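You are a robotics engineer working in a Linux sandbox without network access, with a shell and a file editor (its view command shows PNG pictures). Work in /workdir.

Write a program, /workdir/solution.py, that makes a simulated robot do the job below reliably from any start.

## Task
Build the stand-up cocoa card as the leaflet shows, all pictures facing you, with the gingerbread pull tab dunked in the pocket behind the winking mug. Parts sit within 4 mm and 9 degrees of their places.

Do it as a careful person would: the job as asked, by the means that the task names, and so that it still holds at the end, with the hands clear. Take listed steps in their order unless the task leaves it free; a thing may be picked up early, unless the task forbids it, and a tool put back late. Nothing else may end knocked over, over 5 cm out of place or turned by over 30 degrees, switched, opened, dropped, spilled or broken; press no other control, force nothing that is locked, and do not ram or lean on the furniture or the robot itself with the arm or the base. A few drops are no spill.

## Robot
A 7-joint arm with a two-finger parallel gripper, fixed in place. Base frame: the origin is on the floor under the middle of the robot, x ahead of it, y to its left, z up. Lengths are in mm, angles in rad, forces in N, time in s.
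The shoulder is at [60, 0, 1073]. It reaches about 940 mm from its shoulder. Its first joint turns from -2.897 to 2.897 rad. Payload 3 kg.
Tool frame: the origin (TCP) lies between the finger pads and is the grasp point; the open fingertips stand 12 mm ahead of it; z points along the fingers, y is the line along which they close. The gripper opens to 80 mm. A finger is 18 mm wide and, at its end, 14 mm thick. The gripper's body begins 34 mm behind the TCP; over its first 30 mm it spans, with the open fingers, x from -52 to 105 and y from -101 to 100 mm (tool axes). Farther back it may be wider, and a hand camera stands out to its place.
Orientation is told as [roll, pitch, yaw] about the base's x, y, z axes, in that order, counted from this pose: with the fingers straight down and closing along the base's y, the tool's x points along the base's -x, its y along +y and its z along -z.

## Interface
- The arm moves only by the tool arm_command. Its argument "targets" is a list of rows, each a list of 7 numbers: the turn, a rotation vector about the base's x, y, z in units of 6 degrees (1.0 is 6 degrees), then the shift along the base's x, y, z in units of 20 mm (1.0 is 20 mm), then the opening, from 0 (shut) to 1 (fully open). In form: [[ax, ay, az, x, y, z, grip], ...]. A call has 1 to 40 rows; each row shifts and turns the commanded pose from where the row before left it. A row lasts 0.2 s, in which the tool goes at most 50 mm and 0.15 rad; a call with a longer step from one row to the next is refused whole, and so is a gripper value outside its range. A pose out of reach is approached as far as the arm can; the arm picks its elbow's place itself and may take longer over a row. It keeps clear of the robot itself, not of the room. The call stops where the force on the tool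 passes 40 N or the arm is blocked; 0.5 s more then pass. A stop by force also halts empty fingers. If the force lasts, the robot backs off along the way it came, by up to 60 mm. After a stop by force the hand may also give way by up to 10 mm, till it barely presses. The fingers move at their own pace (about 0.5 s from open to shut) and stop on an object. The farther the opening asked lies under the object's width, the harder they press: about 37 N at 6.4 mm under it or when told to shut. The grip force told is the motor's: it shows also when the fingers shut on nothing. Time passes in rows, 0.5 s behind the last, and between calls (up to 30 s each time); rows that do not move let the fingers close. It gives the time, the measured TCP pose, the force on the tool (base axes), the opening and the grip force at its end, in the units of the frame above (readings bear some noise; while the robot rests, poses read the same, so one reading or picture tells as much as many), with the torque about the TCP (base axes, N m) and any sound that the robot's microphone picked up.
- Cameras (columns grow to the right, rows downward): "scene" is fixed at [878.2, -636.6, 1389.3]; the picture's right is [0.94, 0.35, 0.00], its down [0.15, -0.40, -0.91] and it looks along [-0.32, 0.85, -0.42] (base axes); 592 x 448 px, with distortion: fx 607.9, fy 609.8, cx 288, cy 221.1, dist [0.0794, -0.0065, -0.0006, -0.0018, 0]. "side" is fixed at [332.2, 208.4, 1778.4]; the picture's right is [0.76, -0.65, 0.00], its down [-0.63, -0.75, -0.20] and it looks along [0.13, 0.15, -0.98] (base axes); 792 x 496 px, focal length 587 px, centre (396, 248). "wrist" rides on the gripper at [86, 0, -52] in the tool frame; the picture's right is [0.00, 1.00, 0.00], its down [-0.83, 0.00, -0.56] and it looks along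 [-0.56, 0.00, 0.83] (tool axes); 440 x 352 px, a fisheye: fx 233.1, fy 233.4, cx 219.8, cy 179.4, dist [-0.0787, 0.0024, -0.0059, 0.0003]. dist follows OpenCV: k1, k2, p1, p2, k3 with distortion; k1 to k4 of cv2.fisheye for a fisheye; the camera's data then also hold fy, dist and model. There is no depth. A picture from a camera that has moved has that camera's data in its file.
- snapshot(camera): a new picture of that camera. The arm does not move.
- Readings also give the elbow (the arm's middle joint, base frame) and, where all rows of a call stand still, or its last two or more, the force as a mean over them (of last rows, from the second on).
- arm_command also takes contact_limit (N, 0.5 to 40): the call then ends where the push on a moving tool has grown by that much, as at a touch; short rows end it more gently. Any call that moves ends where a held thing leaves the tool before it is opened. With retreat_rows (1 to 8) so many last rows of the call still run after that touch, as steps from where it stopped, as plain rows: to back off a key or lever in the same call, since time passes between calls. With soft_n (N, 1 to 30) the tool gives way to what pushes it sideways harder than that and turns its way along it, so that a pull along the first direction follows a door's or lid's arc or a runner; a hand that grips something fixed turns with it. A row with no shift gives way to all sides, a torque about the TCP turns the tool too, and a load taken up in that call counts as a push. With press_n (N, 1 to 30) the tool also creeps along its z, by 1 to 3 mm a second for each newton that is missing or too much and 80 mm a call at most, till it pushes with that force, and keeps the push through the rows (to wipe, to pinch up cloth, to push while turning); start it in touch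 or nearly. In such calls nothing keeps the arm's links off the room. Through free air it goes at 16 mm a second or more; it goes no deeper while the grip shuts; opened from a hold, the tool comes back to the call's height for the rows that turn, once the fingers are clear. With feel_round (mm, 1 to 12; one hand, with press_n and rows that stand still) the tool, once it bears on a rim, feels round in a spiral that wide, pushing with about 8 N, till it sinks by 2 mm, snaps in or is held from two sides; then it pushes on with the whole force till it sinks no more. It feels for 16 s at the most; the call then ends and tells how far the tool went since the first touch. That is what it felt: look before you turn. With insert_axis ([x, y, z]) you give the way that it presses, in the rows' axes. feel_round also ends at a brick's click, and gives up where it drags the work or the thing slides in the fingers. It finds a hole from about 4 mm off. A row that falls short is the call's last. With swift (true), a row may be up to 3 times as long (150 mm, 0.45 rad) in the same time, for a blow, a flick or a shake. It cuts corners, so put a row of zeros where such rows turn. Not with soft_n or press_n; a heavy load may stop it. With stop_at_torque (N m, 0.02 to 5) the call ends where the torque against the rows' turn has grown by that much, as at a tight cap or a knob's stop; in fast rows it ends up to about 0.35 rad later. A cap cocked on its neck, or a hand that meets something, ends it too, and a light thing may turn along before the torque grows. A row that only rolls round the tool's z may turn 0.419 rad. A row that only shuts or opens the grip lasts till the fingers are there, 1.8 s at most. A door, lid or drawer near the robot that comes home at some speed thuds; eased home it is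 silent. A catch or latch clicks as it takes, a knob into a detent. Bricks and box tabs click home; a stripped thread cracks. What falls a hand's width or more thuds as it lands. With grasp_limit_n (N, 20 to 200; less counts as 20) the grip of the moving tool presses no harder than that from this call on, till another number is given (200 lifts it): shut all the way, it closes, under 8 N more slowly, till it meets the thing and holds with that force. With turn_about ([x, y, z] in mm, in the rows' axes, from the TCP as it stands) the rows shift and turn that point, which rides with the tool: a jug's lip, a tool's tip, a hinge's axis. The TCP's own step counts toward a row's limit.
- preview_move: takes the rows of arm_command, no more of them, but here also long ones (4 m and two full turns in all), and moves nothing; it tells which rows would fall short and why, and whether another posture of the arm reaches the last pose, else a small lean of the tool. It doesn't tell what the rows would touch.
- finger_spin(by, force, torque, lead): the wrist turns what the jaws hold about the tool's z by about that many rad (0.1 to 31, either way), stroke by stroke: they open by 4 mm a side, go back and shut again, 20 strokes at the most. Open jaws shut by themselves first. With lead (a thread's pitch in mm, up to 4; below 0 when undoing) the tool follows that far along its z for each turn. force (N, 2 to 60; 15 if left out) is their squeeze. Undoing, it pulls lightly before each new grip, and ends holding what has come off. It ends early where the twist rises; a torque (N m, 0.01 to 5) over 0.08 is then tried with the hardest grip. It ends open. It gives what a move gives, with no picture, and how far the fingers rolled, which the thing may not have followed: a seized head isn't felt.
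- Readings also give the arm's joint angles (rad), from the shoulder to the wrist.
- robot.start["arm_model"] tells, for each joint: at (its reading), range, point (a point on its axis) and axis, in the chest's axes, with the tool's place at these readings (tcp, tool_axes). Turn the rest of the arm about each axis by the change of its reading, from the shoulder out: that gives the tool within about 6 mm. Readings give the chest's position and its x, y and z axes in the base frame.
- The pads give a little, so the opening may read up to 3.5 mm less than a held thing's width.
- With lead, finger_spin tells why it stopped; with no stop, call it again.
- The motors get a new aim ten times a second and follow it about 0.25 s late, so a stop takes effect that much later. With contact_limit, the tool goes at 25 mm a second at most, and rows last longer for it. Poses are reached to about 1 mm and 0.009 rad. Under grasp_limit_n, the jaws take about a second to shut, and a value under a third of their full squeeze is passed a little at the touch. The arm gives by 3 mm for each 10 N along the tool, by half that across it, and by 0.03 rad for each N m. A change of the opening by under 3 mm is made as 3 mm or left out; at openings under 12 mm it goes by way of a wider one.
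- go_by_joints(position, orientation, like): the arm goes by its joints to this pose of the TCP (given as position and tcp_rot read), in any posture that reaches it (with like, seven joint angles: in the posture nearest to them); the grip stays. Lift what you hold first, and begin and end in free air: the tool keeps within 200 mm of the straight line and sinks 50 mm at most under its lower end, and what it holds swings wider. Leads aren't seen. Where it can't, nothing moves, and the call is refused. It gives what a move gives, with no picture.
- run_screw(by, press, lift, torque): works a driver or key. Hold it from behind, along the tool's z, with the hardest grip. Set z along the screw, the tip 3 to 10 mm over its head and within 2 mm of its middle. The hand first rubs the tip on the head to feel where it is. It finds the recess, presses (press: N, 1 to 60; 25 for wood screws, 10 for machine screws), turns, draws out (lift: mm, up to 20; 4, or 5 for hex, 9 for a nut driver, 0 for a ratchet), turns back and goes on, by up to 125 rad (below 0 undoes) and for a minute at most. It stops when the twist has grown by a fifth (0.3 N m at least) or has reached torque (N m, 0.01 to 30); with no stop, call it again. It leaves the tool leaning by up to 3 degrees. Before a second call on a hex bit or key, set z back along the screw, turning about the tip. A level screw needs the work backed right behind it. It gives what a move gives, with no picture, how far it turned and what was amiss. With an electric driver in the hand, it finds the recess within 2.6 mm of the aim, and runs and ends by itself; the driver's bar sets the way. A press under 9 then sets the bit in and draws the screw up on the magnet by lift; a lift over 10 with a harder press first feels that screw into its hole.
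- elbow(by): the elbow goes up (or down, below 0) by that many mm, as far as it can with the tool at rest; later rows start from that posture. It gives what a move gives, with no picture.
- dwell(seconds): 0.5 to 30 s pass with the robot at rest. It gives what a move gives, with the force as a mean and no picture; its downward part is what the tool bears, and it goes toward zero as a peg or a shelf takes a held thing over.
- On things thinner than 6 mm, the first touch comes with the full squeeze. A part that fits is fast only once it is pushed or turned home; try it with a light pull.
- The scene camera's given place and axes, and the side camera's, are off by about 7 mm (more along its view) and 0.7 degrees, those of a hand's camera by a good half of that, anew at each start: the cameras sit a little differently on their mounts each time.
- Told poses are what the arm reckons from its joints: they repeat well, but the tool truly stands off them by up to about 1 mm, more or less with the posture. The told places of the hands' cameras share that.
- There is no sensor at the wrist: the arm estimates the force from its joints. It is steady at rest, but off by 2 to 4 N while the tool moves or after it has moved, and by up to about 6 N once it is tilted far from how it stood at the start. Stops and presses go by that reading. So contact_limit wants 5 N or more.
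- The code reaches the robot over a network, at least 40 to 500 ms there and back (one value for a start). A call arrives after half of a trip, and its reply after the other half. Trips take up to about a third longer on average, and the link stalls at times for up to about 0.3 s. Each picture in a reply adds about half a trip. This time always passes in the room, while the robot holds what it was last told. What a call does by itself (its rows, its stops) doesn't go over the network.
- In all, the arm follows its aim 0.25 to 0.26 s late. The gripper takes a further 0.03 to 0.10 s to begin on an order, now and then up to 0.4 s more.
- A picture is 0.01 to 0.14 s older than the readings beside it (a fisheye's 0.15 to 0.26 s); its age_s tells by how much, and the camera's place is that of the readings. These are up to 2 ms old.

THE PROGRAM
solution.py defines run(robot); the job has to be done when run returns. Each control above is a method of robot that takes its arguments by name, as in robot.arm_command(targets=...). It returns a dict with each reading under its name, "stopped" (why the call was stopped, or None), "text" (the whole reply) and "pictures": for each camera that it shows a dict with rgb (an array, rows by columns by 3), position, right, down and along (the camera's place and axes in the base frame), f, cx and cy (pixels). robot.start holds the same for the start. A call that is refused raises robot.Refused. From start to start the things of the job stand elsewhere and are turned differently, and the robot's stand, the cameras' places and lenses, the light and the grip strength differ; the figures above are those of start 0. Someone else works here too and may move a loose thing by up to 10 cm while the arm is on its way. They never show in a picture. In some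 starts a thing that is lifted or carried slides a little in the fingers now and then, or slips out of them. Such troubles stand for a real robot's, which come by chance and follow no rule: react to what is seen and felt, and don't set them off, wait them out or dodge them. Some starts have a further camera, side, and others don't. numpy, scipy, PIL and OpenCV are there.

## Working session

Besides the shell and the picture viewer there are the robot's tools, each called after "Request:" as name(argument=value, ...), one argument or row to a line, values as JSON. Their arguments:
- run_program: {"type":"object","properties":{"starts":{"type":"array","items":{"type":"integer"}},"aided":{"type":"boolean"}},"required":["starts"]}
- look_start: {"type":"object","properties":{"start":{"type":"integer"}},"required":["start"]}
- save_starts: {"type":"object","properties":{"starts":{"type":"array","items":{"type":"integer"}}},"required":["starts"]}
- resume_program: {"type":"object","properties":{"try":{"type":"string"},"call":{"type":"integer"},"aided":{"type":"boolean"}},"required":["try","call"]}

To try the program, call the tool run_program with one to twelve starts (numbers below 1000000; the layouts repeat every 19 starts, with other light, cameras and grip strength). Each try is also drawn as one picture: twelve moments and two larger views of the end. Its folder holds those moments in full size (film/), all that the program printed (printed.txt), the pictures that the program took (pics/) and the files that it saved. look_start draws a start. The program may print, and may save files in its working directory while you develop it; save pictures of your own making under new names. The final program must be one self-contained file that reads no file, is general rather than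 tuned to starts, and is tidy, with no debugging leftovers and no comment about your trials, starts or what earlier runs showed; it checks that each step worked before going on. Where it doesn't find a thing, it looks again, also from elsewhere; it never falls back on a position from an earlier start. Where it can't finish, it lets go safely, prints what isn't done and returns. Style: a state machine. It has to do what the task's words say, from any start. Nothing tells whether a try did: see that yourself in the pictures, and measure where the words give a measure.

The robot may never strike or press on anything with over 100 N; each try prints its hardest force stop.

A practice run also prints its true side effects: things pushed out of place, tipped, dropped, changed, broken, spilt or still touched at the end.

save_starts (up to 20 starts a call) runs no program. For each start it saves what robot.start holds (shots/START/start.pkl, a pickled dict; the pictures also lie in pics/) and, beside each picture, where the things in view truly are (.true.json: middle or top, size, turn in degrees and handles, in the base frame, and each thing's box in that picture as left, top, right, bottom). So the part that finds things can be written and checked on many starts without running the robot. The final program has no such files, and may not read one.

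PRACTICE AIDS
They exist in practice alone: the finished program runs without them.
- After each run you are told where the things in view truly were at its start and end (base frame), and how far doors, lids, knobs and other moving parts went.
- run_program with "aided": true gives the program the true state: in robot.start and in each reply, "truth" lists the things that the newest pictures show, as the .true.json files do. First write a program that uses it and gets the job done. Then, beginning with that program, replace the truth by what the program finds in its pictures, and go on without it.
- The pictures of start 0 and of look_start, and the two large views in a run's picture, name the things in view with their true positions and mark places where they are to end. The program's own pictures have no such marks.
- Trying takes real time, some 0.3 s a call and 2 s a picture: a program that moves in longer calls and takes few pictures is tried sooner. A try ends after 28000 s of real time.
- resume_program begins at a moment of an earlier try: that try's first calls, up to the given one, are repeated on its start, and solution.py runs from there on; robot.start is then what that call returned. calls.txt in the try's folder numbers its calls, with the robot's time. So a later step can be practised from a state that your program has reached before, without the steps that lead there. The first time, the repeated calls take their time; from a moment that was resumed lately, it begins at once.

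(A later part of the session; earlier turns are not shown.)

```bash
cd /workdir && wc -l src/* && cat src/h_job.py
```

```text
   18 src/a_head.py
  201 src/b_kit.py
  128 src/c_geom.py
  297 src/d_view.py
  129 src/e_parts.py
  177 src/e_stray.py
   55 src/f_arm.py
  273 src/g_plan.py
  626 src/h_job.py
 1904 total
# --------------------------------------------------------------------------------------------
# The job
# --------------------------------------------------------------------------------------------

class State(Enum):
    LOCATE = auto()     # find the kit
    SURVEY = auto()     # find the parts in their racks
    CHOOSE = auto()     # go on to the leaflet's next step
    TAKE = auto()       # draw the part out of where it stands
    CARRY = auto()      # bring it over its place
    PUT = auto()        # feel it into its slot or pocket
    HANG = auto()       # hang the banner on the backdrop
    CHECK = auto()      # see whether the part sits
    SEARCH = auto()     # look for a part that has fallen or isn't where it should be
    TOPPLE = auto()     # lay it flat, if it stands so that it can't be taken
    SLIDE = auto()      # slide it till its top stands out over the table's edge
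    SCOOP = auto()      # take it there by its faces
    GIVE_UP = auto()    # leave the part and go on without it
    INSPECT = auto()    # look the whole card over
    LEAVE = auto()      # take the hand away
    HALT = auto()       # let go and stop, where the arm can't go on safely
    DONE = auto()


class Stuck(Exception):
    """The step can't be done."""


class Astray(Exception):
    """The kit isn't where it was thought to be."""


class Bumped(Astray):
    """The hand has met something on its way."""


class Slipped(Exception):
    """The part has left the fingers."""


def fits(misfit):
    return misfit is not None and np.linalg.norm(misfit) < 3


class Job:
    def __init__(self, robot):
        self.arm = Arm(robot)
        self.sight = Sight(invert(self.arm.pose) @ View(robot.start["pictures"]["wrist"]).told)
        self.overviews = []         # the views from above that the kit was found in
        self.parts = leaflet_parts()
        self.named = {part.name: part for part in self.parts}
        self.backdrop = self.named["backdrop"]
        self.placed = []
        self.undone = {}            # why parts were given up, by their names
        self.part = self.goal = self.grip = None
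        self.holding = False
        self.drift = np.zeros(6)    # how the tool truly stands off its told pose
        self.trim = np.eye(4)       # what an aim needs on top for the tool truly to get there
        self.tries = Counter()
        self.after_locating = State.SURVEY
        self.headroom = 0.0         # the least height to travel at
        self.last_seen = None       # where to look for the part first
        self.table_edge = None      # the v of the table's front edge

    def attempt(self, what, limit):
        """Counts a try at something. Gives the number of tries before it."""
        self.tries[what] += 1
        if self.tries[what] > limit:
            raise Stuck(f"{what} didn't work in {limit} tries")
        return self.tries[what] - 1

    # ---- what is where -------------------------------------------------------------------

    @property
    def here(self):
        return invert(self.sight.kit) @ self.arm.pose @ nudge(self.drift)

    @property
    def held(self):
        """The pose of the part in the fingers."""
        return self.here @ invert(self.grip.hold)

    @property
    def waiting(self):
        return [part for part in self.parts if part not in self.placed and part.name not in self.undone]

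    def standing(self, *without):
        without += (self.part,) * self.holding
        return [part for part in self.parts if part.foot is not None and part not in without]

    def room(self, *without):
        return Room(self.arm, self.sight.kit, self.standing(*without))

    def holds(self, part):
        return abs(self.arm.width - part.thickness + 0.4) < 1.3

    def home(self, height, aside=(0, 0, 0)):
        """The tool's pose with the held part so high above its goal, along its lean."""
        home = self.part.pose_at(self.goal, self.grip.put_lean)
        return shifted(home @ self.grip.hold, home[:3, 2] * height + aside)

    @property
    def left(self):
        """How far the held part still has to go down."""
        return (self.here - self.home(0))[2, 3]

    def mouth(self):
        """How far the opening that the part goes into lies off the straight way to its goal."""
        part, host = self.part, self.named.get(self.part.host)
        leading = apply(self.home(part.sunk) @ invert(self.grip.hold), (0, 0, part.lowest))
        if host is None:
            return (self.goal - leading - (0, 0.3, 0)) * (0, 1, 0)
        if part.rides:
            return (apply(host.pose, (0, 0, host.height)) - leading) * (0, 1, 0)
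        return (apply(host.pose, (0, 3.5, host.pocket[1][1])) - leading) * (1, 1, 0)

    # ---- moving --------------------------------------------------------------------------

    def go(self, target, opening=None, **options):
        """Goes straight to a pose. Tells whether nothing stopped the tool."""
        arrived = self.arm.move(self.sight.kit @ target @ self.trim, opening, **options)
        if self.holding and not self.holds(self.part):
            raise Slipped
        return arrived

    def shift(self, by, **options):
        aim = invert(self.sight.kit) @ self.arm.aim @ invert(self.trim)
        return self.go(shifted(aim, by), **options)

    def travel(self, target, opening=None, passing=False):
        """Goes over everything to a pose, or in passing only above it. The opening changes on the way."""
        self.trim, self.drift = np.eye(4), np.zeros(6)
        if abs(hand_yaw(target) - hand_yaw(self.here)) > 150:
            self.travel(hand_pose(blend(self.here, target, 0.5)[:3, 3], yaw=-90), passing=True)
        start = invert(self.sight.kit) @ self.arm.aim
        cargo = (self.part, self.grip.hold) if self.holding else ()
        way = self.room().way(start, target, max(self.arm.width, opening or 0), self.headroom, *cargo)
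        for waypoint, previous in zip(way[:2] if passing else way, [start] + way):
            if np.abs(waypoint - previous).max() > 0.02 or waypoint is way[1]:
                if not self.go(waypoint, None if waypoint is way[0] else opening, rest=1):
                    raise Bumped

    def align(self, target, point=(0, 0, 0)):
        """Brings a point that rides with the tool to where it is when the tool is at the target."""
        for gain in (1.0, 0.6, 0.5, 0.5):
            miss = np.abs(apply(self.here, point) - apply(target, point))
            if (miss < (0.8, 0.4, 1.2)).all():
                break
            self.trim = blend(self.trim, invert(self.here) @ invert(self.sight.kit) @ self.arm.aim, gain)
            self.go(target, rest=1)

    def straddle(self, part, grip):
        """Lowers the open fingers round a standing part. Tells whether they met nothing."""
        stance = part.stance(grip.take_lean)
        tool = stance @ grip.hold
        hover = shifted(tool, stance[:3, 2] * (part.height - grip.hold[2, 3] + 22))
        self.travel(hover, taking_opening(part, grip.take_lean))
        self.note_lean(self.look(), part)
        self.align(hover)
        if not self.go(tool, pace=4, contact_limit=7):
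            self.go(hover, pace=6)
            return False
        self.align(tool)
        return True

    def pinch(self):
        """Shuts the fingers, gently on a hollow part. Tells whether they have the part."""
        self.arm.set_grip(0, grasp_limit_n=20 if self.part.thickness > 2 else 200)
        return self.holds(self.part)

    def withdraw(self, part, grip):
        """Opens the fingers and lifts them clear of a standing part."""
        self.holding = False
        self.arm.set_grip(max(self.arm.opening, part.thickness + 9))
        self.shift((0, 0, part.height - grip.hold[2, 3] + 26), pace=8)

    def steady(self, part, lean):
        """Brings a standing part to a lean, with the fingers loosely round it."""
        room = self.room(part)
        grip = room.plan_grip(part, part.foot)
        if grip is None or not self.straddle(part, grip):
            return
        tool = room.reachable(pose((part.stance(lean) @ grip.hold)[:3, 3], self.here[:3, :3]))
        self.go(tool, pace=3, rest=1)
        self.align(tool)
        askew = abs(np.arcsin(tool[2, 1]) + np.radians(lean))
        self.arm.set_grip(part.thickness + 1.5 + 17 * askew)
        part.lean = lean
        self.withdraw(part, grip)

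    def straighten(self, part, lean, play):
        """Steadies a standing part till its top is within some mm of where it is at this lean."""
        for _ in range(3):
            if abs(np.radians(part.lean - lean)) * part.height < play:
                break
            self.steady(part, lean)
            self.look_from_above(part)

    def stroke(self, stroke, press):
        """Does a stroke: pressing lightly on what lies under its start, or pushing from the side."""
        start = stroke.poses[0]
        self.travel(shifted(start, 20 * UP), stroke.opening)
        if self.go(shifted(start, -8 * press * UP), pace=2, contact_limit=5) != press:
            touch = self.here[2, 3]
            for tool in stroke.poses:
                if press:
                    lift = min(max(touch - start[2, 3], -1.5), touch - tool[2, 3])
                    tool = shifted(tool, (lift - 2.7) * UP)
                if not self.go(tool, pace=2.5, spin=0.05, contact_limit=20 if press else 6):
                    break
        self.shift(20 * UP, pace=5)

    def lose(self, spot):
        """Forgets where the part stands, to look for it round a spot."""
        self.holding, self.part.foot, self.last_seen = False, None, np.array(spot)
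        return State.SEARCH

    def let_go(self, lean):
        """Leaves the held part at its goal, at this lean."""
        part, grip = self.part, self.grip
        self.holding = False
        part.stand(self.goal, lean)
        back = (part.pose @ grip.hold - self.home(0))[1, 3]
        if abs(back) > 0.5:
            self.arm.set_grip(part.thickness + 3.5)
            self.shift((0, back + np.sign(back), 0), pace=2, rest=1)
        self.withdraw(part, grip)

    # ---- looking -------------------------------------------------------------------------

    def look(self):
        """A view from where the tool stands, fitted to the kit."""
        blocks = [part.block(part.pose) for part in self.standing()]
        if self.holding:
            blocks.append(self.part.block(self.held))
        view = self.arm.view()
        view.screens = grown(blocks, 2)
        u, v, _ = self.here[:3, 3]
        if not self.sight.follow(view, at_base=abs(u) < 150 and v > -100):
            raise Astray
        self.drift = view.drift
        return view

    def look_from(self, tool, opening, backwards=(0, 0, 5)):
        """A view from a pose, or from as little farther back as leaves the hand room."""
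        room = self.room()
        tool = room.reachable(tool)
        while room.hand_clearance(tool, opening) < 11:
            tool = room.reachable(shifted(tool, backwards))
        self.travel(tool, opening)
        return self.look()

    def look_from_front(self, u, v, z):
        return self.look_from(hand_pose((u, v - 15, z), lean=15, yaw=-90), 80, (0, -3, 5))

    def look_from_above(self, part):
        self.note_lean(self.look_from(hand_pose(part.foot + (-15, -8, part.height + 28)), 40), part)

    def look_round(self, spot):
        """Views of a spot from four sides, from higher than the lost part could stand."""
        around = ground(np.add(spot[:2], mesh([-60, 0, 60], [-60, 0, 60]))).max()
        above = np.array([spot[0], max(spot[1], BOARD[2] - 20), around + self.part.height + 70])
        yaws = sorted((0, -60, -120, -180), reverse=bool(hand_yaw(self.here) > -90))
        return [self.look_from(hand_pose(above + 20 * turn("z", yaw)[:, 0], yaw=yaw), 80) for yaw in yaws]

    def note_lean(self, view, part):
        lean = None if part.rides or part.loose is not None else measure_lean(self.sight, view, part)
        if lean is not None:
            part.lean = lean
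        if part.face is None:
            learn_face(self.sight, part)

    def misfit(self, view, part):
        """How far the part's print is off its place in a view from the front; None if not seen."""
        blocks = [other.block(other.pose) for other in self.standing(part)]
        (du, dz), score = match_face(self.sight, view, part, blocks)
        return np.array([du, 0, dz]) if score > 0.55 else None

    def measure_misfit(self, part):
        """Looks how far the part is off its place: from the front, and if in doubt from elsewhere."""
        misfits = []
        for u, z in ((0, 0), (-25, 15), (25, 30)):
            view = self.look_from_front(*part.foot + (u, 0, z + part.height / 2 + 65))
            misfits.append(self.misfit(view, part))
            if fits(misfits[-1]):
                break
            self.look_from_above(self.named[part.host] if part.rides else part)
        return min((misfit for misfit in misfits if misfit is not None), key=np.linalg.norm, default=None)

    def to_brink(self):
        """For the lying part: the turn (degrees) and the shift that put its top over the table's edge.

        The wrist can lean far enough there only somewhat to the right of the robot.
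        """
        part, lying = self.part, self.part.pose
        askew = np.degrees(np.arctan2(-lying[0, 2], -lying[1, 2]))
        if self.table_edge is None:
            return askew, None
        u, v, _ = apply(lying, part.middle)
        least = min(invert(self.sight.kit)[0, 3] + 130, 115)
        overhang = min(0.68 * (part.height - part.spread(2)[:, 2].mean()), 20)
        top = apply(lying, part.handle)
        return askew, np.array([np.clip(u, least, 115 if v > -165 else 350) - u,
                                self.table_edge - overhang - top[1], 0])

    # ---- states --------------------------------------------------------------------------

    def locate(self):
        """Finds the kit roughly in wide views, then well from above."""
        sight, arm, first = self.sight, self.arm, not self.overviews
        before = self.attempt("finding the kit", 8)
        if before:
            up = shifted(arm.aim, (0, 0, max(arm.robot.start["position"][2] - arm.aim[2, 3], 0)))
            arm.move(up, pace=10)
            arm.move(pose(arm.shoulder) @ pose(rotation=turn("z", 12 * (-1) ** before))
                     @ pose(-arm.shoulder) @ up, rest=1)
        views = [arm.view(camera) for camera in arm.robot.start["pictures"]]
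        sight.kit, _ = search_board(views, [view.told for view in views], (400, 0), 900,
                                    np.arange(600, 901, 20), np.arange(-180, 180, 5), 10)
        self.trim, self.drift, views = np.eye(4), np.zeros(6), []
        for position, yaw in (((-190, -70, 230), -90), ((190, -90, 230), -90), ((-40, -70, 230), 0)):
< truncated lines 333-337 >
...np.arctan2(sight.kit[1, 0], sight.kit[0, 0]))
        sight.kit, _ = search_board(views, [view.told @ nudge(sight.mount_error) for view in views],
                                    sight.kit[:2, 3], 60, sight.kit[2, 3] + np.arange(-60, 61, 5),
                                    yaw + np.arange(-6, 6.1, 1.5), 4)
        if not sight.fit_kit(views, (6, 4, 3, 2), CALIBRATING if first else FINDING_AGAIN):
            return State.LOCATE
        self.overviews = views
        return self.after_locating

    def survey(self):
        """Finds the parts that still stand in the racks."""
        def row(rack, z, offsets, back_off=0, height=112):
            u, v = np.mean(rack[:2]) + aside, np.mean(rack[2:4])
            return rack[0], rack[1], v, z, [self.look_from_front(u + du, v - back_off, height + abs(aside))
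                                            for du in offsets]

        banner = self.named["banner"]
        for aside in (0, 20, -20):
            groups = [([self.backdrop], [row(BACKDROP_RACK, BACKDROP_RACK[5], [0], 65, 150)]),
                      ([part for part in self.parts if not part.long],
                       [row(rack, rack[5], (-55, 55)) for rack in CARD_RACKS]),
                      ([banner], [row(BANNER_BLADE, BANNER_BLADE[5] - banner.sunk, [0], 20)])]
            views = [view for _, rows in groups for *_, row_views in rows for view in row_views]
            for view in views:
                view.drift = np.zeros(6)
            self.sight.fit_kit(self.overviews + views, (5, 4, 3, 2), CALIBRATING)
            for parts, rows in groups:
                find_parts(self.sight, rows, parts)
            if all(part.foot is not None for part in self.parts):
                break
        self.undone.update({part.name: "it wasn't found" for part in self.parts if part.foot is None})
        if self.backdrop in self.waiting:
            self.steady(self.backdrop, -5.0)    # leaning back, it is out of the hand's way
        return State.CHOOSE

    def choose(self):
        if not self.waiting:
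            return State.INSPECT
        self.part = self.waiting[0]
        self.goal = np.array(self.part.place, float)
        if self.part.host in self.undone:
            raise Stuck(f"the {self.part.host} is missing")
        return State.TAKE

    def take(self):
        part, host = self.part, self.named.get(self.part.host)
        self.attempt(f"taking the {part.name}", 10)
        grip = self.grip = self.room(part, part.rides and host).plan_grip(part, self.goal)
        if grip is None and part.loose is not None:
            return State.TOPPLE
        if grip is None:
            raise Stuck("it is out of reach")
        if not self.straddle(part, grip):
            return self.lose(part.foot)
        if not self.pinch():
            self.withdraw(part, grip)
            return self.lose(part.foot)
        gripped = part.stance(grip.take_lean)
        grip.hold = shifted(grip.hold, (invert(gripped) @ self.here - grip.hold)[:3, 3] * (1, 0, 1))
        self.holding = True
        if self.shift(gripped[:3, 2] * (part.sunk + 8), pace=2.5, contact_limit=8):
            return State.CARRY
        self.go(gripped @ grip.hold, pace=2, contact_limit=8)
        self.withdraw(part, grip)
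        part.most_lean = np.clip(grip.take_lean - 1, 2, part.most_lean)
        return State.TAKE if part.loose is None else self.lose(part.foot)

    def carry(self):
        """Goes along a free lane rather than over the other parts, and to the base from its front."""
        over = self.home(self.part.sunk + 9, self.mouth())
        u, v, z = self.here[:3, 3]
        passed = [part for part in self.standing() if 150 < part.foot[0] * np.sign(u) < abs(u) + 40]
        lane = np.clip(min([v] + [part.foot[1] - 0.6 * (part.foot[2] + part.height) for part in passed]), *LANES)
        stops = [(u, lane, self.here), (np.clip(u, -135, 135), lane, self.here), (over[0, 3], LANES[1], over)]
        if self.part is not self.backdrop:
            for u, v, tool in stops[0 if abs(u) > 135 else 2:]:
                self.travel(pose((u, v, self.here[2, 3]), tool[:3, :3]), passing=True)
        self.travel(over)
        return State.HANG if self.part.rides else State.PUT

    def put(self):
        part, grip = self.part, self.grip
        before = self.attempt(f"putting in the {part.name}", 6)
        self.look()
        aside = self.mouth() + ((0, 0, 0), (0, 0, 0), (0, -1.5, 0), (0, 1.5, 0), (2, 0, 0), (-2, 0, 0))[before]
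        over = self.home(part.sunk + 9, aside)
        self.align(over, apply(invert(grip.hold), (0, 0, part.lowest)))
        self.go(self.home(-2, aside), pace=1.5, contact_limit=5)
        touch = self.left
        if touch > 0.4 * part.sunk:
            self.arm.feel_in(-(self.sight.kit @ self.held)[:3, 2])
        if self.left < max(0.65 * part.sunk, touch - 6):
            self.let_go(4.0 if part is self.backdrop else 0.0)
            return State.CHECK
        self.go(shifted(self.here, (0, 0, part.sunk + 9 - self.left)), pace=3, rest=1)
        if part.host is None:
            # It may have slid in the fingers; a touch beside the slot tells how low it hangs.
            beside = aside - (0, 6, 0)
            self.go(self.home(part.sunk + 9, beside), rest=1)
            self.go(self.home(part.sunk - 5, beside), pace=1.5, contact_limit=5)
            grip.hold = shifted(grip.hold, (0, 0, self.left - part.sunk))
            self.go(self.home(part.sunk + 9, beside), pace=3)
        self.go(self.home(part.sunk + 9, self.mouth()), rest=1)
        return State.PUT

    def hang(self):
        """Hooks the banner's longer front over the backdrop, lets that lean on it, and lowers it."""
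        part = self.part
        before = self.attempt("hanging the banner", 6)
        self.look()
        ahead, against = self.mouth() - (0, (1.5, 3, 4.5)[before % 3], 0), self.mouth() + (0, 4, 0)
        self.align(self.home(part.sunk + 9, ahead), apply(invert(self.grip.hold), (0, 0, 0)))
        self.go(self.home(9, ahead), pace=1.5, contact_limit=5)
        touch = self.left
        self.go(self.home(touch + 2.5, ahead), pace=2, rest=1)
        self.go(self.home(touch + 2.5, against), pace=2, rest=1)
        self.go(self.home(-1, against), pace=1.5, contact_limit=6)
        if self.left > max(6.5, touch - 7):
            self.go(self.home(part.sunk + 9, against), pace=4, rest=1)
            self.lean_backdrop_again()
            return State.HANG
        upright = self.home(self.left + 0.5)
        self.go(upright, pace=1.5, rest=1)
        self.align(upright)
        part.stand(self.goal)
        self.backdrop.lean = 0.0
        self.withdraw(part, self.grip)
        return State.CHECK

    def lean_backdrop_again(self):
        """Draws the backdrop's top forward with the held banner, and goes back over it."""
        behind, ahead = (0, 17, 0), (0, 0, 0)
        for height, aside in ((27, behind), (14, behind), (14, ahead), (27, ahead)):
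            self.go(self.home(height, aside), pace=3, contact_limit=6)
        self.backdrop.lean = 6.0
        self.go(self.home(27, self.mouth()), rest=1)

    def check(self):
        part = self.part
        self.arm.set_grip(24)
        self.note_lean(self.look(), part)
        if part.rides:
            self.look_from_above(self.backdrop)
            self.straighten(self.backdrop, 0.0, 3)
        misfit = self.measure_misfit(part)
        if not fits(misfit):
            self.attempt(f"seating the {part.name}", 4)
            if misfit is None:
                return self.lose(part.foot)
            part.stand(part.foot + misfit, part.lean)
            return State.TAKE
        if part.host is None:
            self.straighten(part, 5.0 if part is self.backdrop else 0.0, 6)
        self.placed.append(part)
        return State.CHOOSE

    def search(self):
        """Looks round where the part was last, then all over the board, and decides how to take it."""
        part, part.foot = self.part, None
        self.attempt(f"picking up the {part.name}", 24)
        elsewhere = sorted(mesh([-260, -90, 90, 260], [-150, 0], [0]).reshape(-1, 3),
                           key=lambda spot: np.linalg.norm(spot - self.last_seen))
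        for spot in [self.last_seen] + elsewhere:
            views = self.look_round(spot)
            where, evidence = find_loose(Scene(self.sight, views, self.standing()), part, spot, 110)
            if evidence > 0.25:
                break
        else:
            raise Stuck("it fell and wasn't found")
        self.last_seen = apply(where, part.middle)
        if np.linalg.norm((self.last_seen - spot)[:2]) > 50:
            return State.SEARCH
        part.lie(where)
        if np.abs(apply(where, part.rim()) - part.rim() - self.goal).max() < 2.5:
            part.stand(self.goal, part.lean)
            return State.CHECK
        if abs(part.lean) < 40:
            return State.TAKE if where[2, 2] > 0.7 else State.TOPPLE
        over_table = [view for view in views if self.sight.camera(view)[1, 3] > APRON[2] + 10]
        self.table_edge = find_table_edge(self.sight, over_table, self.last_seen[0]) if spot[1] < -125 else None
        askew, shift = self.to_brink()
        ready = shift is not None and abs(askew) < 10 and shift[0] < 15 and -2.5 < shift[1] < 4
        return State.SCOOP if ready else State.SLIDE

    def topple(self):
        stroke = self.room(self.part).plan_topple(self.part)
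        if stroke is None:
            raise Stuck("it fell where the hand has no room")
        self.stroke(stroke, press=False)
        return self.lose(stroke.poses[-1][:3, 3])

    def slide(self):
        """Draws the part out into the open, turns its top towards the table's edge, and draws it there."""
        part, room, stroke = self.part, self.room(self.part), None
        middle = apply(part.pose, part.middle)
        askew, shift = self.to_brink()
        if shift is None or abs(askew) > 9:
            on_table = shift is not None and middle[1] < BOARD[2]
            shift = np.r_[(np.clip(middle[0], -60, 60), self.table_edge + 20) if on_table else CLEARING, 0]
            shift[:2] -= middle[:2]
            if np.linalg.norm(shift) < 40 and abs(part.lean) > 70:
                stroke = room.plan_twist(part, shift, askew)
        elif shift[1] < -25:
            shift[1] += 4   # it may skid as it drops off the board
        stroke = stroke or room.plan_drag(part, shift) or room.plan_drag(part, unit(shift) * 30, step=15)
        if stroke is None:
            raise Stuck("it fell where the hand has no room")
        self.stroke(stroke, press=True)
        return self.lose(middle + stroke.shift)

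    def scoop(self):
        """Puts one finger under the overhanging top, lifts that till the part lies along it, and grips."""
        part, lying, opening = self.part, self.part.pose, self.part.thickness + 28
        rotation = hand_pose((0, 0, 0), lean=60, yaw=-180)[:3, :3]
        _, across, along = rotation.T
        top, tail = apply(lying, [part.handle, (0, np.mean(part.faces), part.lowest)])
        depth = min((self.table_edge - top[1] + 2) / along[1], 19)
        under = pose(top - (part.thickness / 2 + 3) * UP + across * opening / 2 + along * (depth - FINGERTIP), rotation)
        self.travel(shifted(under, (0, -35, 60)), opening)
        self.go(shifted(under, (0, -35, 0)), pace=10)
        if not self.go(under, pace=2, contact_limit=5):
            self.shift((0, -1.5, 0))
        depth += (self.here - under)[1, 3] / along[1]
        rise = (tail - top)[2] - (part.height - part.lowest) * along[2] + 4 - across[2] * (opening - part.thickness) / 2
        self.shift(rise * UP, pace=2, contact_limit=8)
        if not self.pinch():
            self.arm.set_grip(opening)
            self.shift(-rise * UP, pace=2, contact_limit=5)
            self.shift((0, -35, 0), pace=3)
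            return self.lose(top)
        raised = Rotation.align_vectors([across], [lying[:3, 1] * np.sign(lying[2, 1])])[0].as_matrix() @ lying[:3, :3]
        self.grip = Grip(pose(part.handle + (FINGERTIP - depth) * UP, raised.T @ rotation), 0.0, 0.0)
        self.holding = True
        self.shift(50 * UP, pace=6)
        return State.CARRY

    def give_up(self):
        """Sets a held part down in the clearing."""
        if self.holding:
            self.travel(pose((*CLEARING, 40)) @ self.grip.hold)
            self.shift(-45 * UP, pace=2, contact_limit=5)
            self.withdraw(self.part, self.grip)
            self.part.lie(self.held @ pose(-26 * UP))
        return State.CHOOSE

    def inspect(self):
        """Sets the backdrop upright and looks whether every part still sits."""
        self.part = None
        if self.backdrop in self.placed:
            self.look_from_above(self.backdrop)
            self.straighten(self.backdrop, 0.0, 3)
        views = [self.look_from_front(u, -10, 150) for u in (-70, 0, 70)]
        for part in self.placed:
            view = min(views, key=lambda view: abs(self.sight.camera(view)[0, 3] - part.foot[0]))
            if not fits(self.misfit(view, part)) and not fits(self.measure_misfit(part)):
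                self.undone[part.name] = "it wasn't seen to sit at its place"
        return State.LEAVE

    def leave(self):
        self.travel(hand_pose((*CLEARING, 230)), 40)
        return State.DONE

    def halt(self):
        arm = self.arm
        if self.holding:
            arm.move(shifted(arm.aim, -200 * UP), pace=5, contact_limit=5)
            arm.set_grip(self.part.thickness + 12)
        arm.move(shifted(arm.aim, max(arm.robot.start["position"][2] - arm.aim[2, 3], 0) * UP), pace=10)
        self.undone.update({part.name: "the arm couldn't go on safely" for part in self.waiting})
        return State.DONE

    def step(self, state):
        """Does what a state asks, and gives the next one."""
        try:
            return getattr(self, state.name.lower())()
        except Slipped:
            return self.lose(self.here[:3, 3]) if self.part in self.waiting else State.CHOOSE
        except Astray as trouble:
            if isinstance(trouble, Bumped):
                self.tries["bumps"] += 1
                self.headroom = self.here[2, 3] + 40
            if self.holding and state is not State.GIVE_UP:
                state = State.CARRY
            self.after_locating = State.SEARCH if state in (State.TOPPLE, State.SLIDE, State.SCOOP) else state
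            return State.HALT if self.tries["bumps"] > 2 else State.LOCATE
        except Stuck as reason:
            if state is State.LOCATE:
                return State.HALT
            self.undone[self.part.name] = reason
            return State.GIVE_UP

    def run(self):
        state = State.LOCATE
        while state is not State.DONE:
            state = self.step(state)
        for name, reason in self.undone.items():
            print(f"Not done: the {name} ({reason}).")


def run(robot):
    Job(robot).run()
```

```bash
cd /workdir && cat src/a_head.py src/b_kit.py src/c_geom.py
```

```text
"""Builds the stand-up cocoa card as its leaflet shows.

Places are told in the kit's frame, in mm: the origin lies on the green board under the middle
of the stepped base, u runs to the right as one faces the card, v runs away, z up. Poses are
4 x 4 matrices. Where the kit stands, and where each part stands in it, is found in pictures.
"""
import itertools
from collections import Counter
from dataclasses import dataclass
from enum import Enum, auto

import cv2
import numpy as np
from scipy.ndimage import gaussian_filter, gaussian_filter1d
from scipy.optimize import linear_sum_assignment, linprog
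from scipy.spatial import cKDTree
from scipy.spatial.transform import Rotation

# --------------------------------------------------------------------------------------------
# The kit's make. Blocks are (u from, u to, v from, v to, z from, z to).
# --------------------------------------------------------------------------------------------

BOARD = (-389.2, 389.2, -194.5, 114.5, -11, 0)
APRON = (-430, 430, -238, 155, -11, -11)    # the table round the board
TIERS = [(-114.5, 114.5, -51.2, -24.5, 0, 14), (-114.5, 114.5, -24.5, 2.4, 0, 28),
         (-114.5, 114.5, 2.4, 51.2, 0, 42)]
BRACKETS = [(u - 14, u + 14, v - 14, v + 14, 0, 7) for u in (-113, 113) for v in (-49, 49)]
CARD_RACKS = [(-375, -155, -161.2, -138.8, 0, 13), (-375, -155, -81.2, -58.8, 0, 13),
              (155, 375, -96.2, -73.8, 0, 13), (155, 375, -161.2, -138.8, 0, 13)]
BACKDROP_RACK = (-375, -145, 23.8, 46.2, 0, 13)
BANNER_STAND = (200, 300, -5, 15, 0, 5.4)
BANNER_BLADE = (200, 300, 4, 6, 0, 40)
FIXTURES = np.array(TIERS + BRACKETS + CARD_RACKS + [BACKDROP_RACK, BANNER_STAND, BANNER_BLADE])
LANES = (-178, -114)        # the v of the free lanes before and between the card racks
CLEARING = (0.0, -158.0)    # the middle of the free board before the base

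# The base's slots: the middle (u, v, z) and half of the length.
SLOTS = [(-72, -38, 14, 6.1), (-4, -38, 14, 6.2), (68, -38, 14, 7.2),
         (-97, -11, 28, 6.3), (-48, -11, 28, 9), (20, -11, 28, 9), (100, -11, 28, 6.3),
         (-80, 16, 42, 12), (-12, 16, 42, 12), (56, 16, 42, 12), (97, 16, 42, 6.2),
         (-70, 43, 42, 15), (70, 43, 42, 15)]

# The shares of red and of green in each printed colour.
COLOURS = {"red": (0.68, 0.16), "pink": (0.54, 0.24), "brown": (0.51, 0.31), "green": (0.38, 0.47),
           "blue": (0.15, 0.39), "pale": (0.38, 0.34), "dull": (0.44, 0.30)}


@dataclass(eq=False)
class Part:
    """A flat part. Its own frame has its origin at the middle of the shoulder it stands on."""
    name: str
    place: tuple                # where the leaflet puts the shoulder
    outline: list               # (u, z) corners
    spots: list                 # (colour, u, z) of the print, to tell the part by
    shoulder: float             # half of the width just above the shoulder
    sunk: float = 9.5           # how deep it goes into, or over, what holds it
    pivot: float = -4.7         # the height about which it rocks there
    most_lean: float = 5.0      # the most that it may be leaned there without jamming
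    host: str = None            # the part that holds it, if the base doesn't
    faces: tuple = (-1, 1)      # v of its front and back where it is gripped
    pocket: list = None         # the outline of a pocket on its back
    foot: np.ndarray = None     # where the shoulder is now
    lean: float = 0.0           # degrees, top towards the viewer
    loose: np.ndarray = None    # its pose, if it was found out of its seat
    portrait: object = None     # the view that it was found in
    face: tuple = None          # its print as that view shows it, and where it does

    def pose_at(self, foot, lean):
        pivot = np.array([0, 0, self.pivot])
        return pose(foot + pivot, turn("x", lean)) @ pose(-pivot)

    def stance(self, lean):
        """Its pose where it stands, rocked to a lean."""
        if self.loose is None:
            return self.pose_at(self.foot, lean)
        hinge, axis = apply(self.loose, (0, 0, self.lowest)), np.cross(self.loose[:3, 1], UP)
        swing = Rotation.from_rotvec(unit(axis) * np.radians(lean - self.lean)).as_matrix()
        return pose(hinge, swing) @ pose(-hinge) @ self.loose

    def stand(self, foot, lean=0.0):
        self.foot, self.lean, self.loose = np.array(foot, float), lean, None

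    def lie(self, where):
        self.foot, self.lean, self.loose = where[:3, 3], np.degrees(np.arcsin(where[2, 1])), where

    @property
    def pose(self):
        return self.stance(self.lean)

    @property
    def bounds(self):
        return np.min(self.outline, axis=0), np.max(self.outline, axis=0)

    @property
    def height(self):
        return self.bounds[1][1]

    @property
    def thickness(self):
        return self.faces[1] - self.faces[0]

    @property
    def sheet(self):
        """The v of its printed sheet."""
        return self.faces[0] + 1

    @property
    def lowest(self):
        """The z of its lowest edge."""
        return 0.0 if self.rides else -9.5

    @property
    def long(self):
        return self.shoulder > 20

    @property
    def rides(self):
        """Whether it sits over what holds it rather than in it."""
        return self.pivot > 0

    @property
    def tab(self):
        """Half of the width of what it has below its shoulder."""
        halves = [half for *place, half in SLOTS if tuple(place) == self.place]
        return 0.0 if self.long else (halves + [self.shoulder])[0]

    @property
    def middle(self):
        low, high = self.bounds
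        return np.array([(low[0] + high[0]) / 2, 0, (self.lowest + high[1]) / 2])

    @property
    def handle(self):
        """The middle of its top edge."""
        points = self.spread(2)
        return np.array([points[points[:, 2] > self.height - 12, 0].mean(), np.mean(self.faces), self.height])

    def covers(self, spots, outline=None):
        """Which of these (u, z) lie on the part, or within an outline on it."""
        low, high = self.bounds
        mask = np.zeros(np.ceil((high - low) * 2 + 3).astype(int)[::-1], np.uint8)
        cv2.fillPoly(mask, [np.round(((outline or self.outline) - low) * 2 + 1).astype(np.int32)], 1)
        cell = np.clip(np.round((spots - low) * 2 + 1), 0, np.array(mask.shape[::-1]) - 1)
        return mask[cell[..., 1].astype(int), cell[..., 0].astype(int)] > 0

    def rim(self):
        """Points along the outline, in the part's frame."""
        corners = np.insert(np.array(self.outline, float), 1, 0, axis=1)
        return np.vstack([np.linspace(a, b, int(np.linalg.norm(b - a) / 2) + 1, endpoint=False)
                          for a, b in zip(corners, np.roll(corners, -1, axis=0))])

    def spread(self, spacing):
        """Points evenly over its sheet, with the tab, in its own frame."""
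        low, high = self.bounds
        points = mesh(np.arange(low[0] + spacing / 2, high[0], spacing), [self.sheet],
                      np.arange(self.lowest + spacing / 2, high[1], spacing)).reshape(-1, 3)
        return points[np.where(points[:, 2] < 0, np.abs(points[:, 0]) < self.tab, self.covers(points[:, ::2]))]

    def points(self):
        """Points all over the part, in its own frame."""
        points = np.vstack([self.rim(), self.spread(8) * (1, 0, 1)])
        return np.vstack([points + (0, v, 0) for v in {self.sheet, self.faces[1] - 1}])

    def block(self, where):
        """A block round the part at a pose."""
        points = apply(where, self.points())
        return grown(np.column_stack([points.min(axis=0), points.max(axis=0)]), 1)[0]


def leaflet_parts():
    """The parts, in the order of the leaflet's steps."""
    def mirrored(right):
        return right + [(-u, z) for u, z in reversed(right)]

    figure = [(9, 0), (6, 12), (10, 15), (10, 19), (6, 21), (6.5, 26)]
    cane = [(9, 0), (9, 4), (4, 5), (4, 40), (1, 46), (-5, 48), (-11, 46), (-14, 39), (-10, 33),
            (-4, 33), (-4, 5), (-9, 4), (-9, 0)]
    cane_spots = [("pale", -6, 2), ("pale", 6, 2), ("dull", 0, 20), ("pink", -7, 42)]
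    mug = [(-19, 35), (-26, 31), (-26, 21), (-24, 16), (-18, 13), (-17, 4), (-14, 0), (14, 0), (19, 5)]
    return [
        Part("gingerbread man", (-72, -38, 14), mirrored(figure + [(3, 30)]),
             [("brown", -3, 9), ("brown", 3, 9), ("brown", -1, 25), ("brown", 2, 25)], 9),
        Part("tree biscuit", (-4, -38, 14),
             [(9, 0), (9, 4), (15, 10), (6, 26), (-2, 35), (-8, 26), (-12.5, 5), (-9, 4), (-9, 0)],
             [("green", 0, 9), ("green", -1, 15), ("green", -1, 20), ("brown", 9, 10)], 9),
        Part("gingerbread girl", (68, -38, 14), mirrored(figure + [(5, 32)]),
             [("brown", -3, 9), ("brown", 3, 9), ("pink", -1, 28.5), ("pink", 4, 28)], 9.8),
        Part("snowflake cup", (-48, -11, 28),
             [(11, 0), (11, 5), (19, 9), (21, 18), (15, 34), (8, 39), (-6, 41), (-17, 40), (-22, 35),
              (-20, 12), (-11, 2), (-11, 0)],
             [("red", -15, 20), ("red", 5, 18), ("red", 2, 9), ("brown", -10, 31)], 12),
        Part("marshmallow cup", (20, -11, 28),
             [(11, 0), (11, 5), (20, 9), (22, 18), (17, 34), (9, 39), (-6, 41), (-19, 40), (-24, 35),
              (-21, 12), (-11, 2), (-11, 0)],
             [("green", -14, 17), ("green", 6, 17), ("green", -3, 7), ("red", -4, 17)], 12),
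        Part("left candy cane", (-97, -11, 28), cane, cane_spots, 9),
        Part("right candy cane", (100, -11, 28), cane, cane_spots, 9),
        Part("cream topped mug", (-80, 16, 42),
             mug + [(19, 43), (4, 47), (-2, 56), (-8, 47), (-20, 41)],
             [("green", -8, 8), ("green", 8, 12), ("red", 6, 23), ("pale", -1, 42)], 15),
        Part("dotted mug", (-12, 16, 42), mug + [(19, 42), (10, 46), (-8, 47), (-18, 43)],
             [("blue", -6, 17), ("blue", 5, 17), ("blue", 0, 7), ("brown", 0, 36)], 15),
        Part("winking mug", (56, 16, 42), mug + [(20, 43), (10, 47), (-8, 48), (-19, 44)],
             [("red", -10, 10), ("red", 10, 10), ("red", 12, 28), ("brown", 0, 39)], 15,
             most_lean=2.0, faces=(-1, 7.2), pocket=mirrored([(14, 6), (14, 38)])),
        Part("pull tab", (56, 19.5, 57.5), mirrored([(8.5, 0), (8.5, 70)]),
             [("red", 0, 7), ("red", 0, 20), ("brown", 0, 41), ("brown", 0, 49)], 8.5,
             sunk=32, host="winking mug"),
        Part("speech bubble", (97, 16, 42),
             mirrored([(9, 0), (9, 4), (3, 5), (3, 46), (12, 47), (15, 52), (15, 66), (10, 70)]),
             [("pale", 0, 14), ("pale", 0, 30), ("pale", -10, 62), ("pale", 10, 62)], 9),
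        Part("backdrop", (0, 43, 42), mirrored([(114.3, 0), (114.3, 91.5)]),
             [("red", u, 12) for u in (-100, -50, 0, 50, 100)], 114.3),
        Part("banner", (-52, 43.4, 115.5), mirrored([(55, 0), (55, 20)]),
             [("dull", u, 3) for u in (-48, -24, 0, 24, 48)], 55,
             sunk=18, pivot=12, most_lean=6.0, host="backdrop", faces=(-3.5, 3.5)),
    ]


# --------------------------------------------------------------------------------------------
# Geometry
# --------------------------------------------------------------------------------------------

invert = np.linalg.inv
UP = np.array([0, 0, 1.0])
FINGERTIP = 11.3    # how far the fingertips stand ahead of the tool's origin
FINGERTIPS = np.array([(x, y, FINGERTIP) for x in (-9, 9) for y in (-14, 14)])  # their corners, shut


def unit(vector):
    return np.asarray(vector) / (np.linalg.norm(vector) + 1e-9)


def pose(position=(0, 0, 0), rotation=np.eye(3)):
    matrix = np.eye(4)
    matrix[:3, :3], matrix[:3, 3] = rotation, position
    return matrix


def turn(axis, degrees):
    return Rotation.from_euler(axis, degrees, degrees=True).as_matrix()


def nudge(change):
    """The pose of a small shift (mm) and turn (mrad)."""
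    return pose(change[:3], Rotation.from_rotvec(np.asarray(change[3:]) / 1000).as_matrix())


def apply(matrix, points):
    return np.asarray(points) @ matrix[:3, :3].T + matrix[:3, 3]


def shifted(matrix, by):
    return pose(by) @ matrix


def blend(start, end, share):
    swing = Rotation.from_matrix(end[:3, :3] @ start[:3, :3].T).as_rotvec()
    return pose(start[:3, 3] + share * (end - start)[:3, 3],
                Rotation.from_rotvec(share * swing).as_matrix() @ start[:3, :3])


def mesh(*axes):
    return np.stack(np.meshgrid(*axes, indexing="ij"), axis=-1).astype(float)


def hand_pose(position, tilt=0.0, lean=0.0, yaw=0.0):
    """Fingers down and closing along v, the camera on the right (at yaw -90, in front).

    Tilt swings the hand to the left of its fingertips, lean swings it towards the viewer.
    """
    return pose(position, turn("zyx", [yaw, -tilt, lean]) @ np.diag([1.0, -1.0, -1.0]))


def hand_yaw(tool):
    """The hand's yaw, counted so that the middle of the wrist's range is at -90."""
    return (np.degrees(np.arctan2(tool[1, 0], tool[0, 0])) + 270) % 360 - 270


def touching(point, rotation):
    """The tool's pose that puts the lowest edge of the shut fingertips at a point."""
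    corners = FINGERTIPS @ rotation.T
    return pose(point - corners[corners[:, 2] < corners[:, 2].min() + 1].mean(axis=0), rotation)


def hand_blocks(opening):
    """Blocks round the fingers, the body and the camera's housing, in the tool's frame."""
    half = opening / 2
    fingers = []
    for x, inner, outer, back, front in ((9, 0, 14, -7, 12), (10, 0, 20, -14, -7),
                                         (11, 8, 26, -34, -14)):
        fingers += [(-x, x, half + inner, half + outer, back, front),
                    (-x, x, -half - outer, -half - inner, back, front)]
    body = [(-32, 32, -101, 101, -100, -34), (-52, 0, -40, 40, -130, -34)]
    return np.array(fingers + body + [(30, 108, -25, 25, -100, -34)], float)


def grown(blocks, by):
    return np.reshape(blocks, (-1, 6)) + np.tile([-by, by], 3)


def hidden(points, eye, blocks):
    """Which points have one of the blocks between them and the eye."""
    way = eye - points
    way[np.abs(way) < 1e-9] = 1e-9
    near = (blocks[None, :, 0::2] - points[:, None]) / way[:, None]
    far = (blocks[None, :, 1::2] - points[:, None]) / way[:, None]
    enters, leaves = np.minimum(near, far).max(axis=2), np.maximum(near, far).min(axis=2)
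    return ((enters < leaves) & (leaves > 0.002) & (enters < 1)).any(axis=1)


def gap(points, blocks):
    """The least distance from the points to the blocks; below zero where one lies inside."""
    if not len(points):
        return np.inf
    beyond = np.maximum(blocks[None, :, 0::2] - points[:, None],
                        points[:, None] - blocks[None, :, 1::2])
    return (np.linalg.norm(np.maximum(beyond, 0), axis=2)
            + np.minimum(beyond.max(axis=2), 0)).min()


def relief():
    """The height of the table, the board and its fixtures at each mm, from (-500, -500) on."""
    heights = np.full((1001, 1001), float(BOARD[4]))
    for left, right, front, back, _, top in np.vstack([BOARD, FIXTURES]) + (500, 500, 500, 500, 0, 0):
        cells = heights[round(left):round(right) + 1, round(front):round(back) + 1]
        np.maximum(cells, top, out=cells)
    return heights


RELIEF = relief()


def ground(points):
    """The height of what lies under the points."""
    cells = np.clip(np.round(np.asarray(points)[..., :2]).astype(int) + 500, 0, 1000)
    return RELIEF[cells[..., 0], cells[..., 1]]


def summit(values, index):
    """The index of a peak, refined by the parabola through its neighbours (along the last axis)."""
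    index = np.clip(index, 1, values.shape[-1] - 2)
    before, at, after = (np.take_along_axis(values, np.asarray(index + k)[..., None], -1)[..., 0]
                         for k in (-1, 0, 1))
    return index + np.clip((before - after) / (2 * np.minimum(before - 2 * at + after, -1e-9)), -1, 1)
```

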